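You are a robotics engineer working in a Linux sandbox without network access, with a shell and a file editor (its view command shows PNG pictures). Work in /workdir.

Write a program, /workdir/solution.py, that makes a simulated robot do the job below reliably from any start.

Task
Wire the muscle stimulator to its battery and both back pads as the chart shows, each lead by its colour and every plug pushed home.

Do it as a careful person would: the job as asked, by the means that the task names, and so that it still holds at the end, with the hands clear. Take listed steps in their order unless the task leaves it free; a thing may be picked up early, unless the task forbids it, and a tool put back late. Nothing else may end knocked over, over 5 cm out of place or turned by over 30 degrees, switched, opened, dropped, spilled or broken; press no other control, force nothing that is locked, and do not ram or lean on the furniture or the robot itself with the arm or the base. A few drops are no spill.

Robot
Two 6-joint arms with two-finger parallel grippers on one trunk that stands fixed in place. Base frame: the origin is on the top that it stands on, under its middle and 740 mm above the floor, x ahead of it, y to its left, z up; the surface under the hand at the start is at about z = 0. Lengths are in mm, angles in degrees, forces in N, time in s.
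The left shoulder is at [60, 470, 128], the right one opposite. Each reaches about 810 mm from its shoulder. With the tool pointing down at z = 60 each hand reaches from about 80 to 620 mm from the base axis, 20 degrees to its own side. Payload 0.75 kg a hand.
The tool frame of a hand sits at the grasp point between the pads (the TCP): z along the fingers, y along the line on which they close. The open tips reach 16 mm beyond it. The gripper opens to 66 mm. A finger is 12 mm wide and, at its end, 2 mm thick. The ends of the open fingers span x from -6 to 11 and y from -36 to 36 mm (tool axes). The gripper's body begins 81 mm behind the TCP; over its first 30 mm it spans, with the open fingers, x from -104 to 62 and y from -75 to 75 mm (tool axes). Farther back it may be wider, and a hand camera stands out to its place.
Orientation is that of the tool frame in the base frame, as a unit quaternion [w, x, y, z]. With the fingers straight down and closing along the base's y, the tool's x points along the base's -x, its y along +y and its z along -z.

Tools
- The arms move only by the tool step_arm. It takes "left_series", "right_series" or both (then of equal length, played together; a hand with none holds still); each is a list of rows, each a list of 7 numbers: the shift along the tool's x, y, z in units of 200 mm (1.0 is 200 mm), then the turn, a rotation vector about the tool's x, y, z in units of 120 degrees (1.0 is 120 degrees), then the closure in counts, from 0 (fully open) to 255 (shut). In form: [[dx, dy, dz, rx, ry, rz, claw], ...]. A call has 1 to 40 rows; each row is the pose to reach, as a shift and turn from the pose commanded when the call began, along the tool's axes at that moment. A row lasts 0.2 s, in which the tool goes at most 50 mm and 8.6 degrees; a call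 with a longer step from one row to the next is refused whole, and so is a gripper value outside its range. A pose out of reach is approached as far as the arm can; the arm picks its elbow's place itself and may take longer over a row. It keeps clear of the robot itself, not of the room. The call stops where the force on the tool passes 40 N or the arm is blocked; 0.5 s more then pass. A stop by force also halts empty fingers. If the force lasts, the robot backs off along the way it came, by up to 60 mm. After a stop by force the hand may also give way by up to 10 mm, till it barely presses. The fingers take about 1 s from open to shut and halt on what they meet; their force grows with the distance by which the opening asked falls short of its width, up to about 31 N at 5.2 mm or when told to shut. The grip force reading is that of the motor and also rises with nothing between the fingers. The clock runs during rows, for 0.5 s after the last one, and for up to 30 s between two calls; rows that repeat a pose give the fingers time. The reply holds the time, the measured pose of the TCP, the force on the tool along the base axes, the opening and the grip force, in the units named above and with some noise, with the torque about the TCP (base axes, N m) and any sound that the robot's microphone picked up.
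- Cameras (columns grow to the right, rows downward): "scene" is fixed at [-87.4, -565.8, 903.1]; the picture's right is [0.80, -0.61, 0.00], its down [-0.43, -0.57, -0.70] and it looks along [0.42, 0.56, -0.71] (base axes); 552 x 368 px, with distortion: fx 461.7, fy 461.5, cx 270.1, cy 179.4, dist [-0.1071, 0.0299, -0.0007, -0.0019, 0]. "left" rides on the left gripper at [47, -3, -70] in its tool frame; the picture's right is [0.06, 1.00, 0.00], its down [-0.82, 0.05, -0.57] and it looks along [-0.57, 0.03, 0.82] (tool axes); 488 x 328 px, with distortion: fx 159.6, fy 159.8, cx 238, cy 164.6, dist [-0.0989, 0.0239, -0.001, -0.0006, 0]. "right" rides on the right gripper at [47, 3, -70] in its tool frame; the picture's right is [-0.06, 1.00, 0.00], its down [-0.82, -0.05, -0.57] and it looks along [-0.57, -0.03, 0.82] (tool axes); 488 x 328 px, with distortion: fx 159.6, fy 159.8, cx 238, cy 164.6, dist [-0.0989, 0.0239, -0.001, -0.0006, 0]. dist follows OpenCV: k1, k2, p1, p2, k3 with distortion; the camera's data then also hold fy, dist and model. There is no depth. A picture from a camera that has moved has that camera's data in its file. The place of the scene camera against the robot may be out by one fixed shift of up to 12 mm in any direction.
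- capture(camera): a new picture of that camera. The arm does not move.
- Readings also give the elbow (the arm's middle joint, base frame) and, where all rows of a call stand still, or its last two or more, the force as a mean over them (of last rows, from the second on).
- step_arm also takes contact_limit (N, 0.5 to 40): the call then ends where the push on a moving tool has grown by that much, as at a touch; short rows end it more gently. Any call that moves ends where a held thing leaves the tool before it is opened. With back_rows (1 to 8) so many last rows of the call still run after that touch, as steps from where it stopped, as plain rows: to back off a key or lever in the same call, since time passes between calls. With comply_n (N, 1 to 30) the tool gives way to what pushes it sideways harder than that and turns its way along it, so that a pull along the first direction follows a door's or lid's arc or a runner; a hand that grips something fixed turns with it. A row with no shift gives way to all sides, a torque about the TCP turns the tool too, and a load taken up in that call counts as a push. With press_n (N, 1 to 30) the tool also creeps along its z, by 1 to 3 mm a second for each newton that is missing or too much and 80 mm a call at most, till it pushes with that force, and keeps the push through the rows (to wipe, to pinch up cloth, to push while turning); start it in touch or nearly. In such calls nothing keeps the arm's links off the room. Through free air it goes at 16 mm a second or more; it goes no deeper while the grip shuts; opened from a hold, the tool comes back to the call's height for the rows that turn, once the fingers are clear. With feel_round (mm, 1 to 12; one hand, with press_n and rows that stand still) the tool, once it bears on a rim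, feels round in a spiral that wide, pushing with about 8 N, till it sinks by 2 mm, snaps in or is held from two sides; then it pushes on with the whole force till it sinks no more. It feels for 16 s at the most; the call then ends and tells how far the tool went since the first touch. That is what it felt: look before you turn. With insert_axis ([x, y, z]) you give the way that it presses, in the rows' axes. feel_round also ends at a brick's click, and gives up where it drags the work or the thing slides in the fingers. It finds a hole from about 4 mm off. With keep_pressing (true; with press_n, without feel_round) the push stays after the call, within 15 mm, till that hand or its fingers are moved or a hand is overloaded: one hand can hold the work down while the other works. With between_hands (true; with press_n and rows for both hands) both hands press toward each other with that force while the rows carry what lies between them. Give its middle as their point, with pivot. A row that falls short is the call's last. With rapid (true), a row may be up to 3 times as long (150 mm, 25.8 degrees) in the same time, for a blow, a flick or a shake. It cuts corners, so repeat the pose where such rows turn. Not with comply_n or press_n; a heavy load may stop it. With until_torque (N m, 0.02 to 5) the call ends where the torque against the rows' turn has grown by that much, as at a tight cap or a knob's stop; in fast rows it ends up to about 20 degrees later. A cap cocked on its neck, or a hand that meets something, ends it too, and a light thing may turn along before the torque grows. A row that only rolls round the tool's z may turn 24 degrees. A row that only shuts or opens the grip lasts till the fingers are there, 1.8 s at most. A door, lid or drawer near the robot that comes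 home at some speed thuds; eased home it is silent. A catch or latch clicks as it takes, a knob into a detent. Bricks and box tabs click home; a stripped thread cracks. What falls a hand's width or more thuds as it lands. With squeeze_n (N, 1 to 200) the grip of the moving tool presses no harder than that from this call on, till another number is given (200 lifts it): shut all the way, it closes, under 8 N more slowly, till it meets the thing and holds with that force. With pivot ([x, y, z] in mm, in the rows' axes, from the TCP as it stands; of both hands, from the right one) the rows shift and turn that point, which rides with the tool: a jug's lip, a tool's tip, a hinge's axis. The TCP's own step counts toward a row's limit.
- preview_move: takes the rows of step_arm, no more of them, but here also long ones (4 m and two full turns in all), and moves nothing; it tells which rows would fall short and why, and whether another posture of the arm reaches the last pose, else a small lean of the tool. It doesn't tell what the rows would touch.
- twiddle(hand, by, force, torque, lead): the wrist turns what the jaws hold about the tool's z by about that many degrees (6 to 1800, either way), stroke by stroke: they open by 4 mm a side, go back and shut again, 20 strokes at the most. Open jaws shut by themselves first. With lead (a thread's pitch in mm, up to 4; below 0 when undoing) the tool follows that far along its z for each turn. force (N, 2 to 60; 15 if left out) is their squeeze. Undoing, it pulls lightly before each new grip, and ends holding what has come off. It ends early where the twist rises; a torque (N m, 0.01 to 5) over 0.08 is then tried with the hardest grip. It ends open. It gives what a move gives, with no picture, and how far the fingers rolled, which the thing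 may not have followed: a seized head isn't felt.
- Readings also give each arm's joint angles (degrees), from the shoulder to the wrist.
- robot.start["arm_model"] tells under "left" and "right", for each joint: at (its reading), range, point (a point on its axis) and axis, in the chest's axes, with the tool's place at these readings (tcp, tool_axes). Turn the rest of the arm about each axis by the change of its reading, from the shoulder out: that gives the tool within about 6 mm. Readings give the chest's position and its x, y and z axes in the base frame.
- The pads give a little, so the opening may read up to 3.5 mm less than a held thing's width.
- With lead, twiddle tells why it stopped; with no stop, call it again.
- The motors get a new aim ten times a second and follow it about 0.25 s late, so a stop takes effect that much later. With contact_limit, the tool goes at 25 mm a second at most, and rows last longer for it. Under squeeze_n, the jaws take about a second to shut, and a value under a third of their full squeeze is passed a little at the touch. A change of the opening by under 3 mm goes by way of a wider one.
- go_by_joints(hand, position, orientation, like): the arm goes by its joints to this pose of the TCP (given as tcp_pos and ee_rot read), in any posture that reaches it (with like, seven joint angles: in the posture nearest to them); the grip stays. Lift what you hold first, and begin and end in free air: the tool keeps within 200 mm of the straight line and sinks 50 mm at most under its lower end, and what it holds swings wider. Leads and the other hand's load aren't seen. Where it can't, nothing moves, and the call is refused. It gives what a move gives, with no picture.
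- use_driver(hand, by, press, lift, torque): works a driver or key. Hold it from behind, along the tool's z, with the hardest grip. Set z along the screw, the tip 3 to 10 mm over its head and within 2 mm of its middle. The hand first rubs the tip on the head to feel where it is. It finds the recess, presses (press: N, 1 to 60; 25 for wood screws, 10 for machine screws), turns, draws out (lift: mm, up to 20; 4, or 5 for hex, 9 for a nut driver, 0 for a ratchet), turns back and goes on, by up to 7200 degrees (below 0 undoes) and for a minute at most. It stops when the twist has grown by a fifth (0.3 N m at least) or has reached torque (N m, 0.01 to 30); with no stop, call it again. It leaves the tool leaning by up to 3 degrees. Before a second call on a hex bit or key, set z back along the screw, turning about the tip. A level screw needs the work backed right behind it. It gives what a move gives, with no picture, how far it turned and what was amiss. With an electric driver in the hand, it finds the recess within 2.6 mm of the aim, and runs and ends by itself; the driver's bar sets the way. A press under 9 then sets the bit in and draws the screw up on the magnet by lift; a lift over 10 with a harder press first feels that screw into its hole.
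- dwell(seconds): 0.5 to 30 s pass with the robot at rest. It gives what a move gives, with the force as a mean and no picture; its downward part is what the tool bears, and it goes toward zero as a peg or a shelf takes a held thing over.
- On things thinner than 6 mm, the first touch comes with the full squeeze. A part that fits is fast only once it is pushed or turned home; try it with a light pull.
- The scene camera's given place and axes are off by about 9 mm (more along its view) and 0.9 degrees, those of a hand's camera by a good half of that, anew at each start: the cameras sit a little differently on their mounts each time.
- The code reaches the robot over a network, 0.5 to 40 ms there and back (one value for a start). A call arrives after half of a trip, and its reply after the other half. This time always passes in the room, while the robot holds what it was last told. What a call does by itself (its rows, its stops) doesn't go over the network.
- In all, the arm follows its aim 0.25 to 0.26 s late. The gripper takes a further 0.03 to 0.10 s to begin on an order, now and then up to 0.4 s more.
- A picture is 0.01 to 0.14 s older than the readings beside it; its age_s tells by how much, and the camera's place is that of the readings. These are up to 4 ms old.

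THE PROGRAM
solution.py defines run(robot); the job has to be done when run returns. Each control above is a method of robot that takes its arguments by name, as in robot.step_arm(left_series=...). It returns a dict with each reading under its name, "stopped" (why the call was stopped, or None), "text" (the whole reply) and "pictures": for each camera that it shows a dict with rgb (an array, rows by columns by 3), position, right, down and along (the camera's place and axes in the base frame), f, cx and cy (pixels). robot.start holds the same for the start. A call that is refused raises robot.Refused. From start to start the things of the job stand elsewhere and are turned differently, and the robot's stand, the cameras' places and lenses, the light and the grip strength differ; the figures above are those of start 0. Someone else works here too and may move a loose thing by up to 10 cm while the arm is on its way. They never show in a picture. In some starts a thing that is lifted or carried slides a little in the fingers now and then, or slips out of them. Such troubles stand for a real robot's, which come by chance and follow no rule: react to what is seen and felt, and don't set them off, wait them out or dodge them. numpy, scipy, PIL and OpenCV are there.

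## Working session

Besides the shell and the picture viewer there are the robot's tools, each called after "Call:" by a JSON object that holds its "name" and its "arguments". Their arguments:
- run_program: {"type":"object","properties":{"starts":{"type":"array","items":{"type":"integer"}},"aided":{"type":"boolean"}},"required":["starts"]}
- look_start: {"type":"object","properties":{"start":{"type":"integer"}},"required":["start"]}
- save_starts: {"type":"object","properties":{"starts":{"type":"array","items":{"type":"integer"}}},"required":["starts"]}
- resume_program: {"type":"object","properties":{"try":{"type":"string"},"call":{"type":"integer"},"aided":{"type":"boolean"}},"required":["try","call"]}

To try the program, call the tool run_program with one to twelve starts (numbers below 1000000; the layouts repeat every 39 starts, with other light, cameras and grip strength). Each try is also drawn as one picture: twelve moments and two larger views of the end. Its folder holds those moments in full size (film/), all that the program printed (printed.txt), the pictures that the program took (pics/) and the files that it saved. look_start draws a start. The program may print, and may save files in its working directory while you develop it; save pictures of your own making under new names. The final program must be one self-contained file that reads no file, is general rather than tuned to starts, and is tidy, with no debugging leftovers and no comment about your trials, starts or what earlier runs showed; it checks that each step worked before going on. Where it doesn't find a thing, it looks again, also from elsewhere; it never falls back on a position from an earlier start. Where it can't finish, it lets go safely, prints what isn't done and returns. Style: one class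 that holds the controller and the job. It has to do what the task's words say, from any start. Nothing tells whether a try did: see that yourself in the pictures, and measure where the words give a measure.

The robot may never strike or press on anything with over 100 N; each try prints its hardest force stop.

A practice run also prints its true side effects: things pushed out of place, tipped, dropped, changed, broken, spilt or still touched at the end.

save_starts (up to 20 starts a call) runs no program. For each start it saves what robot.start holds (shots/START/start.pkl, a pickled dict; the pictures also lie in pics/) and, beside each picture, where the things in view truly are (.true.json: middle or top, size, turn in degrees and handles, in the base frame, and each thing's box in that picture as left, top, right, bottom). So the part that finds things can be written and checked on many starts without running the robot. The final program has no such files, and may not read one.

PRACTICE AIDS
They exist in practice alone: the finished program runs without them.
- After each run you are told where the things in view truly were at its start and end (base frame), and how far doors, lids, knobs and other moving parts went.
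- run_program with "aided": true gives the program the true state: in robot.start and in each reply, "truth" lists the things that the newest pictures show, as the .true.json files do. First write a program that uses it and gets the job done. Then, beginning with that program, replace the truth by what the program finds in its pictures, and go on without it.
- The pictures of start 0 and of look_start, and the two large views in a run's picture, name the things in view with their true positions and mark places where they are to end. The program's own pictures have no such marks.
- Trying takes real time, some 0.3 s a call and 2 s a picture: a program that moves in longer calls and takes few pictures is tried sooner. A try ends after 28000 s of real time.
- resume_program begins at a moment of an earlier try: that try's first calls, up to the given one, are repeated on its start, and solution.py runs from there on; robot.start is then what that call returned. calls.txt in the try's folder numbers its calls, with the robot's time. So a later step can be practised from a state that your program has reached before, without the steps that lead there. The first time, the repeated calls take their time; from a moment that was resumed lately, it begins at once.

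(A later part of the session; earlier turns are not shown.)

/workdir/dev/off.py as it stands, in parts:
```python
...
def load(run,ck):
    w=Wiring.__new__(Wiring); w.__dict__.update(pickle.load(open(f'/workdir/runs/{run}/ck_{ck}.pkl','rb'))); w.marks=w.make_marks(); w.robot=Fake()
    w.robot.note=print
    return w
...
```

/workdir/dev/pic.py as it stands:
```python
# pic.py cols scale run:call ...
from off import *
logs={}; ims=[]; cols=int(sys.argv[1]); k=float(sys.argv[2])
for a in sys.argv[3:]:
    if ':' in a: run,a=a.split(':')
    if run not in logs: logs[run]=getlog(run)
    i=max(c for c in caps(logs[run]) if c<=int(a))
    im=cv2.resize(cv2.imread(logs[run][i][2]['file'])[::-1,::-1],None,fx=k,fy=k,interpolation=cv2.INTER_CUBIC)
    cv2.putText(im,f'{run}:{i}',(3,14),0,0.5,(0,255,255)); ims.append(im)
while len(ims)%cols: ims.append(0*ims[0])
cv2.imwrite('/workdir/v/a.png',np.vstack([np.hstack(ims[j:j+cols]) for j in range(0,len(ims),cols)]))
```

Call:
{"name": "run_program", "arguments": {"starts": [117,118,120,121,122,123,124,125,126,127,128,129]}}

```text
start 117: the program ran to its end; ended at 579 s after 547 calls; force stops 0; side effects: none; picture: runs/020_start117/film.png
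truly, at the start (base frame, mm): green lead middle [205.0, 277.0, 3.0]; green plug middle [221.0, 541.0, 8.0], turned -3.0 degrees; green plug middle [187.0, 14.0, 8.0], turned 175.0 degrees; red lead middle [274.0, 25.0, 4.0]; red plug middle [281.0, 274.0, 11.0], turned 162.0 degrees; red plug middle [326.0, -229.0, 8.0], turned 11.0 degrees; black lead middle [241.0, 213.0, 3.0]; black plug middle [257.0, 474.0, 8.0], turned 0.0 degrees; black plug middle [242.0, -47.0, 8.0], turned -169.0 degrees; blue lead middle [283.0, 97.0, 3.0]; blue plug middle [262.0, 358.0, 8.0], turned -166.0 degrees; blue plug middle [266.0, -163.0, 8.0], turned 6.0 degrees; yellow lead middle [324.0, 192.0, 3.0]; yellow plug middle [325.0, 456.0, 8.0], turned 179.0 degrees; yellow plug middle [326.0, -72.0, 8.0], turned 1.0 degrees; ball roller middle [245.0, -437.0, 24.0], turned -90.0 degrees
truly, at the end (base frame, mm): green lead middle [242.0, -33.0, 18.0]; green plug middle [372.0, 46.0, 40.0], turned -88.0 degrees; green plug middle [364.0, -170.0, 40.0], turned -96.0 degrees; red lead middle [290.0, 204.0, 18.0]; red plug middle [367.0, 386.0, 40.0], turned 87.0 degrees; red plug middle [373.0, 142.0, 40.0], turned 90.0 degrees; black lead middle [250.0, 208.0, 17.0]; black plug middle [368.0, 279.0, 40.0], turned 82.0 degrees; black plug middle [371.0, 189.0, 40.0], turned -89.0 degrees; blue lead middle [293.0, 33.0, 20.0]; blue plug middle [374.0, -2.0, 40.0], turned 84.0 degrees; blue plug middle [370.0, -110.0, 40.0], turned -96.0 degrees; yellow lead middle [268.0, 272.0, 14.0]; yellow plug middle [370.0, 446.0, 40.0], turned -94.0 degrees; yellow plug middle [372.0, 94.0, 40.0], turned -92.0 degrees; ball roller middle [245.0, -437.0, 24.0], turned -90.0 degrees
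All ten plugs are home.

start 118: the program ran to its end; ended at 529 s after 509 calls; force stops 0; side effects: none; picture: runs/020_start118/film.png
truly, at the start (base frame, mm): green lead middle [176.0, -50.0, 3.0]; green plug middle [169.0, 214.0, 8.0], turned 2.0 degrees; green plug middle [181.0, -313.0, 8.0], turned -180.0 degrees; red lead middle [249.0, -124.0, 3.0]; red plug middle [264.0, 139.0, 8.0], turned 126.0 degrees; red plug middle [234.0, -388.0, 8.0], turned 160.0 degrees; black lead middle [297.0, -53.0, 3.0]; black plug middle [296.0, 209.0, 8.0], turned 1.0 degrees; black plug middle [295.0, -315.0, 8.0], turned 179.0 degrees; blue lead middle [349.0, -125.0, 3.0]; blue plug middle [351.0, 139.0, 8.0], turned 179.0 degrees; blue plug middle [350.0, -389.0, 8.0], turned 1.0 degrees; yellow lead middle [375.0, -19.0, 3.0]; yellow plug middle [361.0, 245.0, 8.0], turned -177.0 degrees; yellow plug middle [392.0, -282.0, 8.0], turned 4.0 degrees; muscle stimulator middle [472.0, -110.0, 43.0], turned -88.0 degrees
truly, at the end (base frame, mm): green lead middle [285.0, -244.0, 19.0]; green plug middle [412.0, -159.0, 40.0], turned -88.0 degrees; green plug middle [412.0, -375.0, 40.0], turned -92.0 degrees; red lead middle [296.0, 37.0, 16.0]; red plug middle [423.0, 180.0, 40.0], turned 90.0 degrees; red plug middle [409.0, -63.0, 40.0], turned -92.0 degrees; black lead middle [295.0, 5.0, 15.0]; black plug middle [417.0, 75.0, 40.0], turned 88.0 degrees; black plug middle [406.0, -15.0, 40.0], turned -94.0 degrees; blue lead middle [326.0, -209.0, 18.0]; blue plug middle [412.0, -207.0, 40.0], turned 91.0 degrees; blue plug middle [413.0, -315.0, 40.0], turned 88.0 degrees; yellow lead middle [342.0, 49.0, 12.0]; yellow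 plug middle [422.0, 240.0, 40.0], turned -89.0 degrees; yellow plug middle [410.0, -111.0, 40.0], turned 92.0 degrees; ridged roller middle [295.0, -524.0, 24.0], turned -90.0 degrees
All ten plugs are home.

start 120: the program ran to its end; ended at 560 s after 510 calls; force stops 0; side effects: none; picture: runs/020_start120/film.png
truly, at the start (base frame, mm): green lead middle [172.0, -60.0, 3.0]; green plug middle [202.0, 202.0, 8.0], turned -6.0 degrees; green plug middle [140.0, -322.0, 8.0], turned 172.0 degrees; red lead middle [273.0, 149.0, 3.0]; red plug middle [307.0, 410.0, 8.0], turned -7.0 degrees; red plug middle [235.0, -112.0, 8.0], turned 172.0 degrees; black lead middle [260.0, 53.0, 3.0]; black plug middle [239.0, 313.0, 8.0], turned 5.0 degrees; black plug middle [282.0, -207.0, 8.0], turned -177.0 degrees; blue lead middle [322.0, 20.0, 3.0]; blue plug middle [321.0, 284.0, 8.0], turned 180.0 degrees; blue plug middle [325.0, -244.0, 8.0], turned 1.0 degrees; yellow lead middle [366.0, 107.0, 3.0]; yellow plug middle [354.0, 371.0, 8.0], turned -178.0 degrees; yellow plug middle [381.0, -157.0, 8.0], turned 4.0 degrees; muscle stimulator middle [485.0, -6.0, 43.0], turned -90.0 degrees
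truly, at the end (base frame, mm): green lead middle [289.0, -150.0, 17.0]; green plug middle [423.0, -54.0, 40.0], turned -89.0 degrees; green plug middle [415.0, -267.0, 40.0], turned -85.0 degrees; red lead middle [295.0, 167.0, 17.0]; red plug middle [423.0, 280.0, 40.0], turned -88.0 degrees; red plug middle [423.0, 42.0, 40.0], turned -91.0 degrees; black lead middle [295.0, 99.0, 20.0]; black plug middle [406.0, 174.0, 41.0], turned -91.0 degrees; black plug middle [421.0, 90.0, 40.0], turned -90.0 degrees; blue lead middle [327.0, -97.0, 16.0]; blue plug middle [422.0, -102.0, 40.0], turned 90.0 degrees; blue plug middle [409.0, -207.0, 40.0], turned 96.0 degrees; yellow lead middle [317.0, 165.0, 15.0]; yellow plug middle [422.0, 340.0, 40.0], turned -85.0 degrees; yellow plug middle [422.0, -6.0, 40.0], turned 91.0 degrees; ridged roller middle [295.0, -424.0, 24.0], turned -90.0 degrees
All ten plugs are home.

start 121: the program ran to its end; ended at 589 s after 600 calls; force stops 0; side effects: none; picture: runs/020_start121/film.png
truly, at the start (base frame, mm): green lead middle [150.0, 96.0, 3.0]; green plug middle [154.0, 360.0, 8.0], turned 0.0 degrees; green plug middle [143.0, -167.0, 8.0], turned 178.0 degrees; red lead middle [202.0, -5.0, 3.0]; red plug middle [182.0, 258.0, 8.0], turned 134.0 degrees; black lead middle [252.0, 108.0, 3.0]; black plug middle [242.0, 369.0, 8.0], turned 3.0 degrees; black plug middle [260.0, -154.0, 8.0], turned -179.0 degrees; blue lead middle [323.0, -32.0, 3.0]; blue plug middle [350.0, 230.0, 8.0], turned 173.0 degrees; blue plug middle [292.0, -294.0, 8.0], turned -5.0 degrees; yellow lead middle [304.0, 60.0, 3.0]; yellow plug middle [296.0, 324.0, 8.0], turned -178.0 degrees; yellow plug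 middle [318.0, -204.0, 8.0], turned 6.0 degrees; cork pad middle [405.0, -450.0, 14.0], turned -90.0 degrees; cork pad middle [405.0, -530.0, 14.0], turned -90.0 degrees
truly, at the end (base frame, mm): green lead middle [238.0, -156.0, 16.0]; green plug middle [367.0, -58.0, 40.0], turned -83.0 degrees; green plug middle [370.0, -271.0, 40.0], turned -89.0 degrees; red lead middle [240.0, 166.0, 18.0]; red plug middle [368.0, 282.0, 40.0], turned 87.0 degrees; red plug middle [357.0, 37.0, 40.0], turned 43.0 degrees; black lead middle [247.0, 141.0, 19.0]; black plug middle [371.0, 178.0, 40.0], turned -91.0 degrees; black plug middle [350.0, 84.0, 40.0], turned -81.0 degrees; blue lead middle [299.0, -93.0, 14.0]; blue plug middle [370.0, -106.0, 40.0], turned -83.0 degrees; blue plug middle [365.0, -212.0, 40.0], turned 95.0 degrees; yellow lead middle [287.0, 146.0, 16.0]; yellow plug middle [371.0, 341.0, 40.0], turned 88.0 degrees; yellow plug middle [362.0, -11.0, 40.0], turned -83.0 degrees; ridged roller middle [245.0, -424.0, 24.0], turned -90.0 degrees
All ten plugs are home.

start 122: the program ran to its end; ended at 549 s after 524 calls; force stops 0; side effects: none; picture: runs/020_start122/film.png
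truly, at the start (base frame, mm): green lead middle [163.0, -9.0, 3.0]; green plug middle [142.0, 254.0, 8.0], turned 5.0 degrees; green plug middle [182.0, -272.0, 8.0], turned -177.0 degrees; red lead middle [234.0, 84.0, 3.0]; red plug middle [226.0, 348.0, 8.0], turned 131.0 degrees; red plug middle [242.0, -179.0, 8.0], turned 165.0 degrees; black lead middle [308.0, 152.0, 3.0]; black plug middle [329.0, 413.0, 8.0], turned -2.0 degrees; black plug middle [291.0, -110.0, 8.0], turned -180.0 degrees; blue lead middle [333.0, -13.0, 3.0]; blue plug middle [339.0, 250.0, 8.0], turned 177.0 degrees; blue plug middle [323.0, -276.0, 8.0], turned -1.0 degrees; yellow lead middle [323.0, -45.0, 3.0]; yellow plug middle [381.0, 213.0, 8.0], turned 170.0 degrees; yellow plug middle [261.0, -302.0, 8.0], turned -13.0 degrees; muscle stimulator middle [481.0, -13.0, 43.0], turned -89.0 degrees
truly, at the end (base frame, mm): green lead middle [291.0, -155.0, 18.0]; green plug middle [422.0, -62.0, 40.0], turned -89.0 degrees; green plug middle [419.0, -278.0, 40.0], turned -89.0 degrees; red lead middle [293.0, 161.0, 16.0]; red plug middle [424.0, 280.0, 40.0], turned -84.0 degrees; red plug middle [419.0, 34.0, 40.0], turned -90.0 degrees; black lead middle [292.0, 156.0, 19.0]; black plug middle [418.0, 176.0, 40.0], turned -92.0 degrees; black plug middle [417.0, 82.0, 39.0], turned -92.0 degrees; blue lead middle [311.0, -109.0, 17.0]; blue plug middle [423.0, -110.0, 40.0], turned -89.0 degrees; blue plug middle [419.0, -218.0, 40.0], turned -90.0 degrees; yellow lead middle [329.0, 148.0, 14.0]; yellow plug middle [424.0, 340.0, 40.0], turned 89.0 degrees; yellow plug middle [421.0, -14.0, 40.0], turned 93.0 degrees; ridged roller middle [295.0, -424.0, 24.0],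 turned -90.0 degrees
All ten plugs are home.

start 123: the program ran to its end; ended at 537 s after 510 calls; force stops 0; side effects: none; picture: runs/020_start123/film.png
truly, at the start (base frame, mm): green lead middle [229.0, 164.0, 3.0]; green plug middle [240.0, 428.0, 8.0], turned -2.0 degrees; green plug middle [215.0, -100.0, 8.0], turned 176.0 degrees; red lead middle [257.0, -68.0, 3.0]; red plug middle [386.0, 125.0, 8.0], turned -70.0 degrees; red plug middle [221.0, -323.0, 8.0], turned 175.0 degrees; black lead middle [286.0, 95.0, 3.0]; black plug middle [257.0, 352.0, 8.0], turned 7.0 degrees; black plug middle [352.0, -156.0, 8.0], turned -163.0 degrees; blue lead middle [311.0, -25.0, 3.0]; blue plug middle [322.0, 237.0, 8.0], turned -174.0 degrees; blue plug middle [292.0, -288.0, 8.0], turned -3.0 degrees; yellow lead middle [364.0, 30.0, 3.0]; yellow plug middle [363.0, 294.0, 8.0], turned 179.0 degrees; yellow plug middle [366.0, -234.0, 8.0], turned 1.0 degrees; muscle stimulator middle [465.0, -3.0, 43.0], turned -88.0 degrees
truly, at the end (base frame, mm): green lead middle [301.0, -105.0, 21.0]; green plug middle [405.0, -52.0, 40.0], turned -88.0 degrees; green plug middle [399.0, -269.0, 40.0], turned -92.0 degrees; red lead middle [326.0, 98.0, 26.0]; red plug middle [404.0, 283.0, 40.0], turned 92.0 degrees; red plug middle [402.0, 43.0, 40.0], turned -90.0 degrees; black lead middle [309.0, 93.0, 15.0]; black plug middle [420.0, 178.0, 40.0], turned 89.0 degrees; black plug middle [399.0, 91.0, 40.0], turned -89.0 degrees; blue lead middle [299.0, -86.0, 25.0]; blue plug middle [406.0, -100.0, 40.0], turned 91.0 degrees; blue plug middle [400.0, -209.0, 40.0], turned -89.0 degrees; yellow lead middle [349.0, 138.0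, 14.0]; yellow plug middle [401.0, 343.0, 40.0], turned 93.0 degrees; yellow plug middle [404.0, -4.0, 40.0], turned 92.0 degrees; ridged roller middle [295.0, -424.0, 24.0], turned -90.0 degrees
All ten plugs are home.

start 124: the program ran to its end; ended at 526 s after 500 calls; force stops 0; side effects: none; picture: runs/020_start124/film.png
truly, at the start (base frame, mm): green lead middle [194.0, 37.0, 3.0]; green plug middle [190.0, 300.0, 8.0], turned 3.0 degrees; green plug middle [197.0, -227.0, 8.0], turned -180.0 degrees; red lead middle [207.0, -39.0, 3.0]; red plug middle [170.0, 215.0, 8.0], turned -3.0 degrees; red plug middle [259.0, -293.0, 8.0], turned -170.0 degrees; black lead middle [319.0, 128.0, 3.0]; black plug middle [338.0, 389.0, 8.0], turned -4.0 degrees; black plug middle [294.0, -131.0, 8.0], turned 177.0 degrees; blue lead middle [316.0, -38.0, 3.0]; blue plug middle [298.0, 225.0, 8.0], turned -178.0 degrees; blue plug middle [333.0, -300.0, 8.0], turned 3.0 degrees; yellow lead middle [364.0, 54.0, 3.0]; yellow plug middle [345.0, 317.0, 8.0], turned -177.0 degrees; yellow plug middle [385.0, -209.0, 8.0], turned 5.0 degrees; battery box middle [485.0, 178.0, 40.0], turned -90.0 degrees
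truly, at the end (base frame, mm): green lead middle [317.0, -108.0, 21.0]; green plug middle [414.0, -62.0, 40.0], turned -88.0 degrees; green plug middle [409.0, -272.0, 40.0], turned -90.0 degrees; red lead middle [297.0, 139.0, 17.0]; red plug middle [423.0, 281.0, 40.0], turned -90.0 degrees; red plug middle [412.0, 34.0, 40.0], turned -89.0 degrees; black lead middle [301.0, 113.0, 18.0]; black plug middle [420.0, 179.0, 40.0], turned -90.0 degrees; black plug middle [409.0, 82.0, 40.0], turned -89.0 degrees; blue lead middle [321.0, -97.0, 20.0]; blue plug middle [416.0, -110.0, 40.0], turned 91.0 degrees; blue plug middle [404.0, -212.0, 40.0], turned -82.0 degrees; yellow lead middle [334.0, 145.0, 15.0]; yellow plug middle [422.0, 340.0, 40.0], turned -89.0 degrees; yellow plug middle [414.0, -14.0, 40.0], turned 92.0 degrees; ridged roller middle [295.0, -424.0, 24.0], turned -90.0 degrees
All ten plugs are home.

start 125: the program ran to its end; ended at 508 s after 478 calls; force stops 0; side effects: none; picture: runs/020_start125/film.png
truly, at the start (base frame, mm): green lead middle [195.0, 103.0, 3.0]; green plug middle [219.0, 366.0, 8.0], turned -5.0 degrees; red lead middle [252.0, -60.0, 3.0]; red plug middle [260.0, 204.0, 8.0], turned 180.0 degrees; red plug middle [245.0, -324.0, 8.0], turned -1.0 degrees; black lead middle [307.0, 51.0, 3.0]; black plug middle [330.0, 311.0, 8.0], turned -3.0 degrees; black plug middle [287.0, -209.0, 8.0], turned -174.0 degrees; blue lead middle [278.0, -91.0, 3.0]; blue plug middle [228.0, 168.0, 8.0], turned -167.0 degrees; blue plug middle [299.0, -351.0, 8.0], turned -1.0 degrees; yellow lead middle [397.0, -31.0, 3.0]; yellow plug middle [398.0, 233.0, 8.0], turned 179.0 degrees; yellow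 plug middle [397.0, -295.0, 8.0], turned 1.0 degrees; battery box middle [469.0, 131.0, 40.0], turned -94.0 degrees; left back pad middle [475.0, 268.0, 48.0], turned -91.0 degrees
truly, at the end (base frame, mm): green lead middle [289.0, -187.0, 25.0]; green plug middle [424.0, -104.0, 40.0], turned 90.0 degrees; green plug middle [417.0, -309.0, 40.0], turned -90.0 degrees; red lead middle [292.0, 116.0, 15.0]; red plug middle [412.0, 240.0, 40.0], turned 88.0 degrees; red plug middle [424.0, -8.0, 40.0], turned 99.0 degrees; black lead middle [290.0, 96.0, 21.0]; black plug middle [404.0, 136.0, 41.0], turned -94.0 degrees; black plug middle [422.0, 40.0, 40.0], turned -90.0 degrees; blue lead middle [292.0, -164.0, 21.0]; blue plug middle [423.0, -152.0, 40.0], turned 89.0 degrees; yellow lead middle [338.0, 104.0, 17.0]; yellow plug middle [415.0, 300.0, 40.0], turned 92.0 degrees; yellow plug middle [424.0, -56.0, 40.0], turned 90.0 degrees; ridged roller middle [295.0, -474.0, 24.0], turned -90.0 degrees; smooth roller middle [295.0, -530.0, 24.0], turned -90.0 degrees
All ten plugs are home.

start 126: the program ran to its end; ended at 789 s after 755 calls; force stops 0; side effects: none; picture: runs/020_start126/film.png
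truly, at the start (base frame, mm): green lead middle [186.0, 38.0, 3.0]; green plug middle [155.0, 300.0, 8.0], turned 7.0 degrees; green plug middle [214.0, -224.0, 8.0], turned -174.0 degrees; red lead middle [354.0, -57.0, 3.0]; red plug middle [352.0, 206.0, 8.0], turned -176.0 degrees; red plug middle [350.0, -318.0, 8.0], turned -5.0 degrees; black lead middle [291.0, 116.0, 3.0]; black plug middle [283.0, 378.0, 8.0], turned 3.0 degrees; black plug middle [298.0, -145.0, 8.0], turned -179.0 degrees; blue lead middle [355.0, 28.0, 4.0]; blue plug middle [342.0, 287.0, 8.0], turned -3.0 degrees; blue plug middle [313.0, -221.0, 8.0], turned 157.0 degrees; yellow lead middle [383.0, 83.0, 3.0]; yellow plug middle [387.0, 347.0, 8.0], turned 179.0 degrees; yellow plug middle [382.0, -181.0, 8.0], turned 0.0 degrees; battery box middle [439.0, 172.0, 40.0], turned -87.0 degrees
truly, at the end (base frame, mm): green lead middle [288.0, -140.0, 20.0]; green plug middle [423.0, -56.0, 34.0], turned 157.0 degrees; green plug middle [407.0, -262.0, 40.0], turned 89.0 degrees; red lead middle [340.0, 97.0, 19.0]; red plug middle [422.0, 280.0, 40.0], turned 89.0 degrees; red plug middle [423.0, 36.0, 40.0], turned 92.0 degrees; black lead middle [263.0, 118.0, 21.0]; black plug middle [374.0, 169.0, 41.0], turned -93.0 degrees; black plug middle [420.0, 84.0, 39.0], turned -94.0 degrees; blue lead middle [314.0, -93.0, 17.0]; blue plug middle [424.0, -108.0, 40.0], turned 90.0 degrees; blue plug middle [407.0, -202.0, 40.0], turned 89.0 degrees; yellow lead middle [326.0, 160.0, 15.0]; yellow plug middle [423.0, 340.0, 40.0], turned -88.0 degrees; yellow plug middle [424.0, -12.0, 40.0], turned -90.0 degrees; ridged roller middle [295.0, -424.0, 24.0], turned -90.0 degrees
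Setback: a plug was pulled out.
Setback: the plug in socket 3 is not home.
Setback: the plug in socket 3 is not home.
Not done: no plug is home in 3.

start 127: the program ran to its end; ended at 533 s after 512 calls; force stops 0; side effects: none; picture: runs/020_start127/film.png
truly, at the start (base frame, mm): green lead middle [239.0, 179.0, 4.0]; green plug middle [203.0, 437.0, 8.0], turned 180.0 degrees; green plug middle [298.0, -76.0, 8.0], turned 10.0 degrees; red lead middle [216.0, 26.0, 3.0]; red plug middle [245.0, 280.0, 8.0], turned -173.0 degrees; red plug middle [197.0, -233.0, 8.0], turned 173.0 degrees; black lead middle [280.0, 148.0, 3.0]; black plug middle [314.0, 408.0, 8.0], turned -2.0 degrees; black plug middle [271.0, -112.0, 8.0], turned -170.0 degrees; blue lead middle [307.0, 19.0, 3.0]; blue plug middle [326.0, 282.0, 8.0], turned 174.0 degrees; blue plug middle [271.0, -241.0, 8.0], turned -5.0 degrees; yellow lead middle [372.0, 57.0, 3.0]; yellow plug middle [380.0, 321.0, 8.0], turned 178.0 degrees; yellow plug middle [367.0, -207.0, 8.0], turned -1.0 degrees; muscle stimulator middle [460.0, 45.0, 43.0], turned -88.0 degrees
truly, at the end (base frame, mm): green lead middle [324.0, -54.0, 31.0]; green plug middle [403.0, -5.0, 40.0], turned -87.0 degrees; green plug middle [416.0, -216.0, 40.0], turned 94.0 degrees; red lead middle [294.0, 179.0, 19.0]; red plug middle [416.0, 338.0, 40.0], turned -89.0 degrees; red plug middle [399.0, 91.0, 40.0], turned -87.0 degrees; black lead middle [292.0, 142.0, 20.0]; black plug middle [420.0, 229.0, 40.0], turned -91.0 degrees; black plug middle [394.0, 138.0, 40.0], turned -90.0 degrees; blue lead middle [307.0, -59.0, 21.0]; blue plug middle [404.0, -53.0, 40.0], turned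 -85.0 degrees; blue plug middle [412.0, -157.0, 40.0], turned 95.0 degrees; yellow lead middle [331.0, 198.0, 16.0]; yellow plug middle [414.0, 397.0, 40.0], turned 94.0 degrees; yellow plug middle [401.0, 43.0, 40.0], turned -89.0 degrees; smooth roller middle [295.0, -430.0, 24.0], turned -90.0 degrees
All ten plugs are home.

start 128: the program ran to its end; ended at 536 s after 500 calls; force stops 0; side effects: none; picture: runs/020_start128/film.png
truly, at the start (base frame, mm): green lead middle [232.0, 158.0, 3.0]; green plug middle [280.0, 414.0, 8.0], turned -178.0 degrees; green plug middle [186.0, -101.0, 8.0], turned -10.0 degrees; red lead middle [221.0, -69.0, 3.0]; red plug middle [252.0, 193.0, 8.0], turned 172.0 degrees; red plug middle [193.0, -332.0, 8.0], turned -5.0 degrees; black lead middle [260.0, 98.0, 3.0]; black plug middle [224.0, 357.0, 8.0], turned 2.0 degrees; black plug middle [298.0, -161.0, 8.0], turned -173.0 degrees; blue lead middle [330.0, -50.0, 3.0]; blue plug middle [339.0, 214.0, 8.0], turned 178.0 degrees; blue plug middle [324.0, -314.0, 8.0], turned -1.0 degrees; yellow lead middle [381.0, 53.0, 3.0]; yellow plug middle [364.0, 316.0, 8.0], turned -177.0 degrees; yellow plug middle [401.0, -211.0, 8.0], turned 5.0 degrees; battery box middle [485.0, 178.0, 40.0], turned -90.0 degrees
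truly, at the end (base frame, mm): green lead middle [305.0, -101.0, 20.0]; green plug middle [416.0, -57.0, 40.0], turned -84.0 degrees; green plug middle [418.0, -249.0, 40.0], turned -106.0 degrees; red lead middle [295.0, 121.0, 16.0]; red plug middle [412.0, 283.0, 40.0], turned 70.0 degrees; red plug middle [408.0, 38.0, 40.0], turned -85.0 degrees; black lead middle [314.0, 74.0, 21.0]; black plug middle [421.0, 177.0, 40.0], turned -91.0 degrees; black plug middle [401.0, 86.0, 40.0], turned 96.0 degrees; blue lead middle [299.0, -106.0, 19.0]; blue plug middle [421.0, -105.0, 40.0], turned -84.0 degrees; blue plug middle [421.0, -189.0, 40.0], turned -93.0 degrees; yellow lead middle [337.0, 140.0, 14.0]; yellow plug middle [407.0, 342.0, 40.0], turned -85.0 degrees; yellow plug middle [412.0, -9.0, 40.0], turned 97.0 degrees; ridged roller middle [295.0, -424.0, 24.0], turned -90.0 degrees
Setback: the red plug is not where it was seen.
Setback: the black plug is not where it was seen.
All ten plugs are home.

start 129: the program ran to its end; ended at 609 s after 565 calls; force stops 0; side effects: none; picture: runs/020_start129/film.png
truly, at the start (base frame, mm): green lead middle [192.0, 103.0, 3.0]; green plug middle [200.0, 367.0, 8.0], turned -1.0 degrees; green plug middle [182.0, -161.0, 8.0], turned 177.0 degrees; red lead middle [264.0, -95.0, 3.0]; red plug middle [246.0, 169.0, 8.0], turned 120.0 degrees; red plug middle [283.0, -358.0, 8.0], turned 169.0 degrees; black lead middle [293.0, 19.0, 3.0]; black plug middle [289.0, 281.0, 8.0], turned 1.0 degrees; black plug middle [294.0, -242.0, 8.0], turned 180.0 degrees; blue lead middle [331.0, 71.0, 3.0]; blue plug middle [327.0, 335.0, 8.0], turned -180.0 degrees; blue plug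 middle [337.0, -193.0, 8.0], turned 2.0 degrees; yellow lead middle [352.0, -52.0, 3.0]; yellow plug middle [361.0, 211.0, 8.0], turned 177.0 degrees; yellow plug middle [346.0, -316.0, 8.0], turned -1.0 degrees; muscle stimulator middle [469.0, -12.0, 43.0], turned -88.0 degrees
truly, at the end (base frame, mm): green lead middle [282.0, -142.0, 17.0]; green plug middle [409.0, -62.0, 40.0], turned -87.0 degrees; green plug middle [413.0, -265.0, 40.0], turned -94.0 degrees; red lead middle [305.0, 123.0, 16.0]; red plug middle [424.0, 280.0, 40.0], turned 90.0 degrees; red plug middle [405.0, 34.0, 40.0], turned -88.0 degrees; black lead middle [290.0, 90.0, 17.0]; black plug middle [412.0, 170.0, 40.0], turned -88.0 degrees; black plug middle [402.0, 81.0, 40.0], turned -87.0 degrees; blue lead middle [311.0, -103.0, 15.0]; blue plug middle [411.0, -110.0, 40.0], turned 92.0 degrees; blue plug middle [418.0, -205.0, 40.0], turned 86.0 degrees; yellow lead middle [357.0, 133.0, 16.0]; yellow plug middle [423.0, 340.0, 40.0], turned 91.0 degrees; yellow plug middle [408.0, -14.0, 40.0], turned 93.0 degrees; ridged roller middle [295.0, -424.0, 24.0], turned -90.0 degrees
All ten plugs are home.
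```

```bash
cd /workdir; grep -n "==\|SETBACK\|SAYS\|PUSHED\|GAP\|take" runs/020_start126/notes.txt | grep -v "in reach" | cut -c1-150
```

```text
17:[25 76s] == NEXT 2 ['yellow(388,349 h88 s0.93 c0.0)', 'yellow(378,-179 h-91 s0.81 c0.0)']
19:[28 83s] take yellow(379,-178 h-90) top 0 crowd 0.0 NEAR right False 0 0 8
30:[47 146s] == NEXT 2 ['yellow(388,349 h88 s0.93 c0.0)', 'yellow(337,-126 h15 s0.72 c0.2)']
32:[49 150s] take yellow(338,-124 h3) barrel 0 crowd 0.11 NEAR right True 0 15 0
74:[94 249s] step_arm SAYS ['heard: snap']
77:[95 251s] PUSHED 2 True True top 5.84
79:[99 258s] GAP 2 1.2
81:[99 258s] == NEXT 1 ['red(352,208 h93 s0.92 c0.0)', 'red(345,-317 h-96 s0.80 c0.0)']
83:[102 265s] take red(346,-317 h-96) barrel 0 crowd 0.0 apart right True 0 15 0
116:[140 356s] step_arm SAYS ['heard: snap']
119:[141 358s] PUSHED 1 True True top 3.24
121:[145 365s] GAP 1 0.3
123:[145 365s] == NEXT 4 ['blue(342,289 h86 s0.93 c0.0)', 'blue(310,-220 h-114 s0.91 c0.0)']
125:[148 373s] take blue(342,286 h87) barrel 0 crowd 0.0 apart left False 0 15 0
136:[163 435s] == NEXT 4 ['blue(330,-64 h-26 s0.84 c0.0)', 'blue(310,-220 h-114 s0.91 c0.0)']
138:[166 443s] take blue(329,-65 h-26) barrel 0 crowd 0.0 NEAR right True 0 15 0
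174:[204 533s] step_arm SAYS ['heard: snap']
177:[205 535s] PUSHED 4 True True top 4.87
179:[209 542s] GAP 4 0.3
181:[209 542s] == NEXT POWER ['black(284,378 h91 s0.82 c0.0)', 'black(294,-146 h-89 s0.81 c0.0)']
183:[211 546s] take black(296,-143 h-88) barrel 0 crowd 0.04 NEAR right True 0 15 0
215:[251 641s] step_arm SAYS ['heard: snap']
218:[252 643s] PUSHED POWER True True top 3.51
220:[256 648s] GAP POWER 0.9
222:[256 648s] == NEXT 3 ['green(158,295 h96 s0.80 c0.0)', 'green(211,-223 h-84 s0.95 c0.0)']
226:[262 656s] take green(156,297 h96) barrel 0 crowd 0.0 apart left True 0 15 0
264:[301 751s] step_arm SAYS ['heard: snap']
267:[302 756s] PUSHED 3 True True top 5.65
269:[306 766s] GAP 3 0.3
275:[313 778s] == NEXT C ['blue(283,-216 h-124 s0.71 c0.0)']
277:[316 785s] take blue(285,-217 h-122) barrel 0 crowd 0.0 apart right True 0 15 -8
306:[346 862s] step_arm SAYS ['heard: snap']
309:[347 863s] PUSHED C True True top 3.02
311:[351 868s] GAP C 0.6
313:[351 868s] == NEXT B ['red(361,205 h86 s0.91 c0.0)']
315:[355 876s] take red(361,201 h86) top 0 crowd 0.0 NEAR left False 0 0 -16
328:[375 954s] == NEXT B ['red(317,216 h71 s0.97 c0.0)']
330:[377 956s] take red(317,215 h71) barrel 0 crowd 0.0 apart left True 0 15 0
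338:[387 1014s] step_arm SAYS ['heard: pop']
340:[388 1015s] SETBACK a plug was pulled out
345:[396 1055s] == REVIEW
347:[398 1058s] GAP POWER 2.1
349:[400 1061s] GAP 1 0.9
351:[403 1067s] GAP 2 0.3
353:[405 1069s] GAP 3 None
355:[407 1072s] GAP 3 5.1
375:[427 1107s] PUSHED 3 True False top 9.18
377:[431 1111s] GAP 3 None
379:[433 1114s] GAP 3 5.7
398:[453 1146s] PUSHED 3 True False top 8.42
400:[457 1151s] GAP 3 None
402:[459 1154s] GAP 3 6.6
422:[479 1189s] PUSHED 3 True False top 9.53
423:[481 1192s] SETBACK the plug in socket 3 is not home
425:[483 1194s] GAP 4 0.6
427:[485 1197s] GAP C 0.9
429:[485 1197s] == NEXT A ['yellow(385,217 h67 s0.91 c0.0)']
432:[492 1210s] take yellow(397,242 h25) barrel 0 crowd 0.0 apart left True 0 15 -16
461:[524 1278s] step_arm SAYS ['heard: snap']
464:[525 1280s] PUSHED A True True top 3.54
466:[529 1285s] GAP A 0.6
468:[529 1285s] == NEXT B ['red(305,307 h4 s0.90 c0.0)']
472:[533 1288s] take red(305,307 h5) barrel 0 crowd 0.0 apart left True 0 15 0
502:[563 1360s] step_arm SAYS ['heard: snap']
505:[564 1362s] PUSHED B True True top 5.03
508:[570 1369s] GAP B 1.5
510:[570 1369s] == NEXT D ['green(206,-228 h-63 s0.95 c0.0)']
516:[578 1379s] take green(218,-222 h-54) barrel 0 crowd 0.0 apart right True 0 15 0
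544:[609 1440s] step_arm SAYS ['heard: snap']
547:[610 1441s] PUSHED D True True top 1.94
549:[614 1446s] GAP D 1.2
551:[614 1446s] == NEXT OUT ['black(289,406 h67 s0.74 c0.0)']
555:[619 1452s] take black(287,404 h56) barrel 0 crowd 0.0 apart left True 0 15 0
584:[648 1507s] step_arm SAYS ['heard: snap']
587:[649 1508s] PUSHED OUT True True top 3.62
589:[653 1513s] GAP OUT -0.3
591:[653 1513s] == REVIEW
594:[657 1518s] GAP A 0.3
597:[661 1522s] GAP B 1.8
599:[663 1525s] GAP OUT -0.3
601:[665 1527s] GAP POWER 3.3
603:[667 1529s] GAP 1 1.2
605:[670 1535s] GAP 2 0.9
607:[672 1538s] GAP 3 None
609:[674 1540s] GAP 3 5.4
630:[694 1578s] PUSHED 3 True False top 9.57
632:[698 1583s] GAP 3 None
634:[700 1586s] GAP 3 6.3
655:[721 1622s] PUSHED 3 True False top 9.77
657:[725 1627s] GAP 3 None
659:[727 1629s] GAP 3 5.4
679:[746 1661s] PUSHED 3 True False top 9.02
680:[748 1664s] SETBACK the plug in socket 3 is not home
682:[750 1666s] GAP 4 0.3
684:[752 1669s] GAP C 1.2
686:[754 1671s] GAP D 1.5
```

```bash
cd /workdir; sed -n 328,376p runs/020_start126/notes.txt | cut -c1-130; cd dev; python3 pic.py 3 1 020_start126:306 020_start126:377 020_start126:384 020_start126:388 020_start126:398 020_start126:405 020_start126:407 020_start126:431 020_start126:727
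```

```text
[375 954s] == NEXT B ['red(317,216 h71 s0.97 c0.0)']
[377 956s]   saw red(317,215 h71 s0.95 c0.0)
[377 956s] take red(317,215 h71) barrel 0 crowd 0.0 apart left True 0 15 0
[378 960s]   settle 1 [ 0.69 -1.08  0.52]
[379 961s]   saw red(316,214 h70 s0.94 c0.0)
[380 962s]   settle 1 [-0.33  0.25  0.23]
[382 965s]   closed 14.2 28.9 [314.69 213.68  21.62] [-2.9, 1.9, 2.8] 200
[384 975s]   grip [ -0.4  -11.54] [-1.4  0.  -2.5] 0.33 14.2
[384 975s]   snags [0 0 0 0 0] False
[386 994s]   refresh left pad False [0. 0. 0.] 0
[387 1014s] step_arm SAYS ['heard: pop']
[388 1015s]   refresh left pad True [-0.57 -0.01 -0.06] 4
[388 1015s] SETBACK a plug was pulled out
[390 1034s]   grip [ -0.4  -11.54] [-1.5  0.   0. ] 0.27 14.2
[390 1035s] lay left [304.   303.51]
[396 1055s]   saw red(305,307 h4 s0.90 c0.0)
[396 1055s] checkpoint  396
[396 1055s] == REVIEW
[398 1058s]   refresh stimulator True [ 6.53  3.29 -2.67] 2
[398 1058s] GAP POWER 2.1
[400 1060s]   refresh stimulator True [ 0.45 -0.61  0.03] 2
[400 1061s] GAP 1 0.9
[403 1067s]   refresh stimulator True [-0.34  0.21  0.04] 3
[403 1067s] GAP 2 0.3
[405 1069s]   refresh stimulator True [ 0.36 -0.15 -0.12] 3
[405 1069s] GAP 3 None
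[407 1072s]   refresh stimulator True [-0.82 -0.09 -0.12] 4
[407 1072s] GAP 3 5.1
[410 1076s]   settle 2 [-0.11  0.66 -0.29]
[411 1078s]   closed 13.9 28.7 [411.15 -56.74  54.76] [-4.6, -4.0, 0.5]
[411 1078s] push 3 right 0 slack 1.25
[412 1080s]     f 0.0 [8.8 4.2 0.2] [ 0.1 -0.5] [-8 -9  0]
[413 1081s]     f 0.4 [8.8 4.2 0.2] [ 0.1 -0.5] [-7 -5  3]
[414 1082s]     f 0.8 [8.7 4.2 0.2] [ 0.2 -0.4] [-5  0  3]
[415 1084s]     f 1.3 [8.6 4.2 0.4] [ 0.4 -0.2] [-7 -1  1]
[416 1086s]     f 1.9 [8.6 4.1 0.4] [ 0.4 -0.1] [-9 -5  4]
[417 1088s]     f 2.6 [9.  4.  0.6] [0.4 0.1] [-9 -1  3]
[418 1089s]     f 3.3 [9.  4.  0.7] [0.5 0.3] [-11  -2   3]
[419 1091s]     f 4.1 [9.  4.1 0.8] [0.9 0.5] [-16  -4   2]
[420 1092s]     f 4.9 [9.1 4.  0.9] [1.  0.7] [-22 -11   3]
[421 1094s]     f 5.6 [9.  4.1 1.1] [1.1 0.8] [-17  -2   2]
[422 1096s]     f 6.5 [9.  4.  1.4] [1.3 1.2] [-14   3   3]
[423 1098s]     f 7.2 [9.3 4.2 1.8] [1.6 1.7] [-20  -2   3]
[424 1100s]     f 7.9 [9.6 4.4 2. ] [1.8 2. ] [-25  -5   3]
[425 1102s]     f 8.6 [10.5  4.3  1.9] [2.  2.2] [-26  -6   5]
[426 1104s]     f 9.2 [10.6  4.5  1.9] [2.4 2.3] [-30 -11   6]
[427 1107s]     f 0.0 [10.8  5.6  1.4] [2.5 2.4] [3 4 0]
[427 1107s] PUSHED 3 True False top 9.18
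[431 1111s]   refresh stimulator True [-0.34 -5.61  0.18] 2
```

View /workdir/v/a.png

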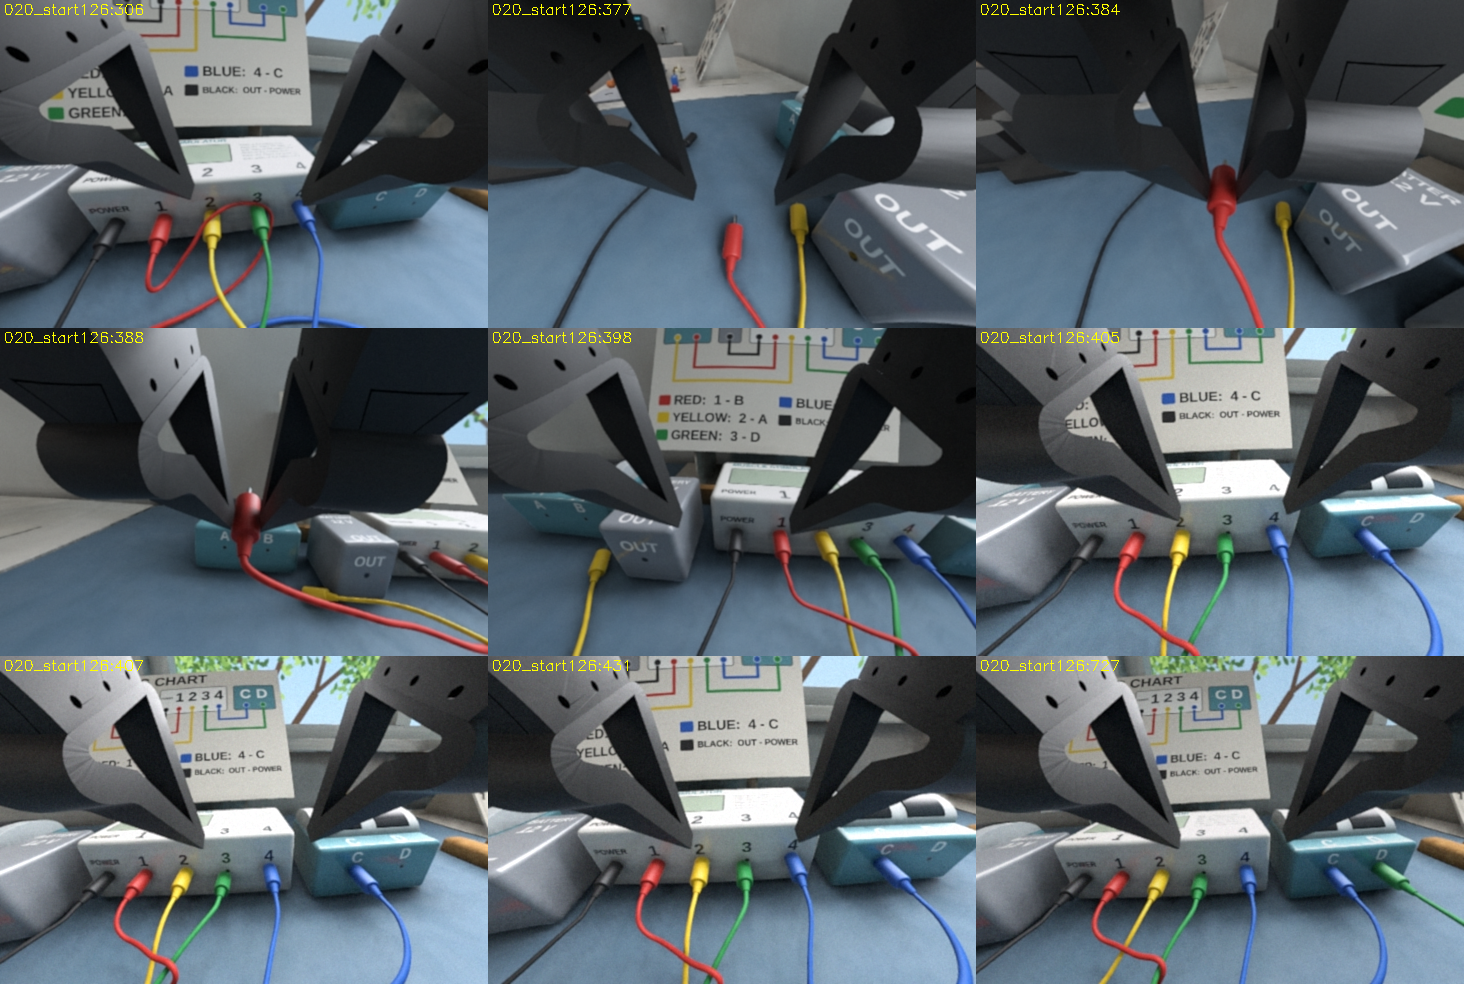

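```bash
cd /workdir; grep -n "refresh\|follow" runs/020_start126/notes.txt | sed -n 5,25p | cut -c1-60; cd dev; python3 pic.py 3 1 020_start126:112 020_start126:145 020_start126:177 020_start126:209 020_start126:256 020_start126:273 020_start126:276 020_start126:351 020_start126:386
```

```text
78:[99 258s]   refresh stimulator True [-2.21 -0.06  0.64] 6
90:[111 290s]   refresh stimulator True [-0.37  0.06  0.08] 
93:[114 300s]   follow True [ 0.03 -0.85 -0.35]
96:[117 309s]   follow True [-0.25  0.27  0.08]
99:[119 314s]   follow True [ 0.11 -0.2   0.22]
120:[145 365s]   refresh stimulator True [-0.51 -0.35  0.48]
148:[181 481s]   refresh stimulator True [-0.32 -0.12 -0.07]
151:[184 492s]   follow True [ 0.01 -0.06 -0.5 ]
154:[186 496s]   follow True [ 0.18 -0.15  0.1 ]
157:[188 501s]   follow True [-0.01  0.26 -0.25]
178:[209 542s]   refresh stimulator True [-4.97 -1.    2.01]
191:[224 590s]   refresh stimulator True [0.04 0.52 0.07] 5
194:[227 602s]   follow True [-0.12 -1.01  0.8 ]
197:[231 610s]   follow True [ 0.28  0.21 -0.02]
200:[236 618s]   follow True [ 0.51 -0.18 -0.58]
219:[256 648s]   refresh stimulator True [ 0.48 -0.14  0.02]
233:[271 676s]   refresh stimulator False [0. 0. 0.] 0
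234:[273 680s]   refresh stimulator True [-0.33  0.01 -0.19]
237:[276 690s]   follow True [-0.09  1.22  0.69]
240:[278 694s]   follow True [0.43 0.61 0.48]
243:[280 699s]   follow False [0. 0. 0.]
```

View /workdir/v/a.png

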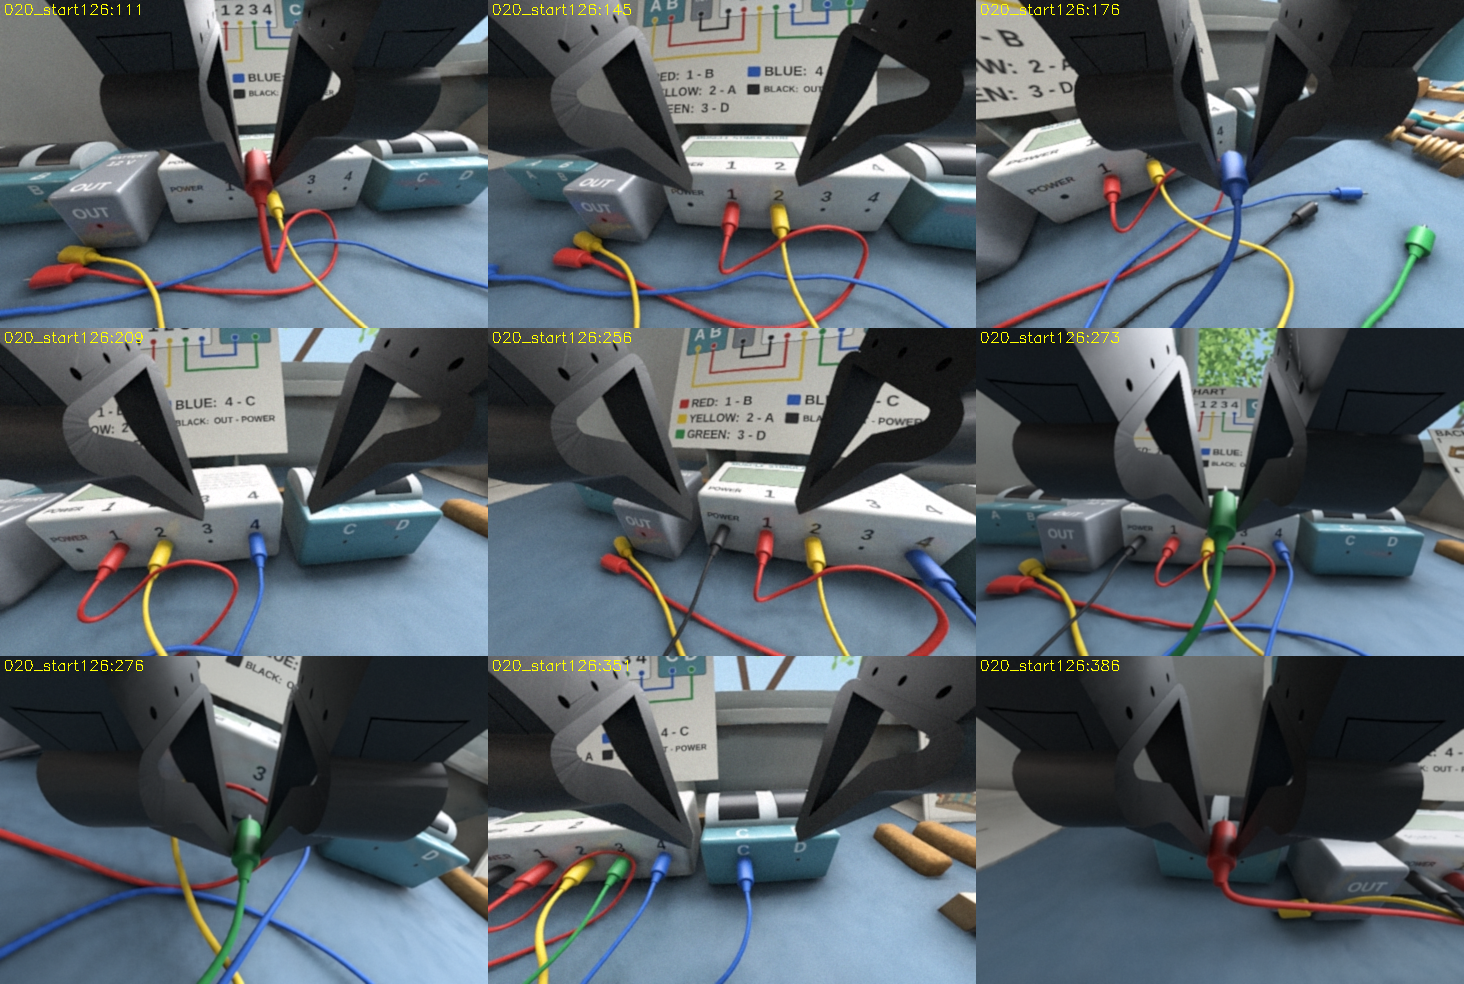

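```bash
cd /workdir/dev; cat x4.py; cat > t80.py <<'EOF'
import pickle, sys, numpy as np
log = pickle.load(open('../runs/%s/log.pkl' % sys.argv[1], 'rb'))
side = sys.argv[2]
for i in range(int(sys.argv[3]), int(sys.argv[4])):
    n, k, r = log[i]
    if n == 'step_arm': print(i, {a[0]: len(b) for a, b in k.items() if 'series' in a}, r[side + '_tcp_pos'], r[side + '_ft_force'], r[side + '_torque'], r[side + '_joint angles'], r.get('heard'))
EOF
python3 t80.py 020_start126 left 381 393
```

```text
def experiment(L):
    w = restore(L, '/workdir/runs/017_start27/ck_107.pkl'); a = w.right
    w.look(a)
    w.set_opening(a, 0); w.look(a); w.set_opening(a, 66); w.look(a)
    L.step_arm(right_series=[[0, y / 200, z / 200, 0, 0, 0, 0] for y, z in ((0, -40), (0, 20), (0, -40), (0, 20), (0, -40), (0, 0), (0, 0))], rapid=True); w.look(a)
    L.step_arm(right_series=[[0, y / 200, 0, -y / 400, 0, 0, 0] for y in (25, -25, 25, -25, 25, 0, 0)], rapid=True); w.look(a)
    p = w.tool(a)
    for h in (45, 90, -45, -90, 0):
        w.move(a, w.pose(p[:3, 3], w.turn(UP * h * DEG) @ p[:3, :3])); w.look(a)
    for z in (50, 100):
        w.move(a, w.shifted(p, z * UP)); w.look(a)
381 {'l': 3} [310.5, 213.0, 20.0] [1.0, -1.1, 3.4] [0.07, 0.12, -0.05] [51.0, 17.4, 0.0, 109.8, -10.7, 61.3, 126.8] None
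382 {'l': 2} [309.9, 214.4, 19.1] [-2.9, 1.9, 2.8] [-0.17, -0.03, -0.1] [51.0, 17.6, 0.0, 109.8, -10.9, 61.7, 127.4] None
383 {'l': 7} [303.2, 195.9, 108.1] [1.0, -0.3, -5.6] [-0.06, -0.16, 0.09] [53.3, 11.3, 0.0, 99.8, -9.1, 78.4, 125.5] None
385 {'l': 13} [360.8, 301.3, 122.2] [4.8, -7.5, -2.2] [-0.23, -0.04, 0.25] [37.4, -11.6, 0.0, 127.8, -20.8, 43.4, 49.5] None
387 {'l': 8} [310.3, 309.0, 132.2] [3.7, -4.8, -0.5] [-0.08, 0.03, -0.1] [54.5, -22.9, 0.0, 142.6, -50.9, 45.4, 86.5] pop
389 {'l': 12} [339.2, 360.6, 156.3] [-6.6, -0.5, -2.7] [-0.01, -0.11, 0.12] [21.1, -14.0, 0.0, 119.3, 0.6, 67.5, 19.8] None
391 {'l': 8} [297.8, 306.9, 41.6] [-0.1, -1.2, 3.4] [0.08, 0.1, -0.04] [39.7, -6.9, 0.0, 138.1, -12.2, 38.4, 48.5] None
392 {'l': 4} [299.5, 306.0, 21.1] [1.5, 0.0, 4.7] [0.05, 0.16, -0.05] [39.7, -3.3, 0.0, 139.2, -13.9, 33.8, 51.1] None
```

```bash
cd /workdir/runs; cat 01[679]_*/notes.txt 020_*/notes.txt | grep " GAP " | awk '{print $4, $5}' | python3 -c "
import sys, collections, numpy as np
d = collections.defaultdict(list)
for l in sys.stdin:
    a, b = l.split(); d[a].append(np.nan if b == 'None' else float(b))
for k, v in d.items():
    v = np.array(v); w = np.sort(v[~np.isnan(v)]); print(k, len(v), 'none', np.isnan(v).sum(), 'med', np.median(w), 'min', w[0], 'top', w[-9:])
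"; grep -c pop */notes.txt | grep -v ":0"; grep "GAP POWER [23]\|GAP OUT [23]" 01[679]_*/notes.txt 020_*/notes.txt
```

```text
2 92 none 0 med 0.6 min -0.3 top [1.2 1.5 1.5 1.5 1.5 1.5 1.5 1.5 1.5]
4 93 none 0 med 0.3 min -0.6 top [1.2 1.2 1.2 1.5 1.5 1.8 1.8 1.8 1.8]
POWER 92 none 0 med 0.6 min -0.6 top [1.5 1.5 1.5 1.5 1.5 1.5 1.8 2.1 3.3]
1 92 none 0 med 0.6 min -0.3 top [1.2 1.2 1.2 1.5 1.5 1.5 1.5 1.5 1.8]
3 102 none 6 med 0.6 min -0.6 top [1.5 1.5 1.8 5.1 5.4 5.4 5.7 6.3 6.6]
C 92 none 0 med 0.6 min -1.2 top [1.5 1.5 1.5 1.8 1.8 1.8 2.1 2.1 2.4]
OUT 89 none 0 med 0.0 min -0.6 top [0.6 0.6 0.6 0.9 0.9 0.9 0.9 0.9 1.2]
A 90 none 0 med 0.6 min -0.3 top [1.5 1.5 1.5 1.5 1.5 1.5 1.8 1.8 1.8]
B 89 none 0 med 0.6 min -0.9 top [1.2 1.2 1.5 1.5 1.5 1.5 1.5 1.5 1.8]
D 89 none 0 med 0.6 min -2.1 top [1.8 1.8 2.1 2.1 2.1 2.1 2.1 2.4 2.4]
013_start2/notes.txt:1
017_start22/notes.txt:1
020_start126/notes.txt:1
020_start126/notes.txt:[398 1058s] GAP POWER 2.1
020_start126/notes.txt:[665 1527s] GAP POWER 3.3
```

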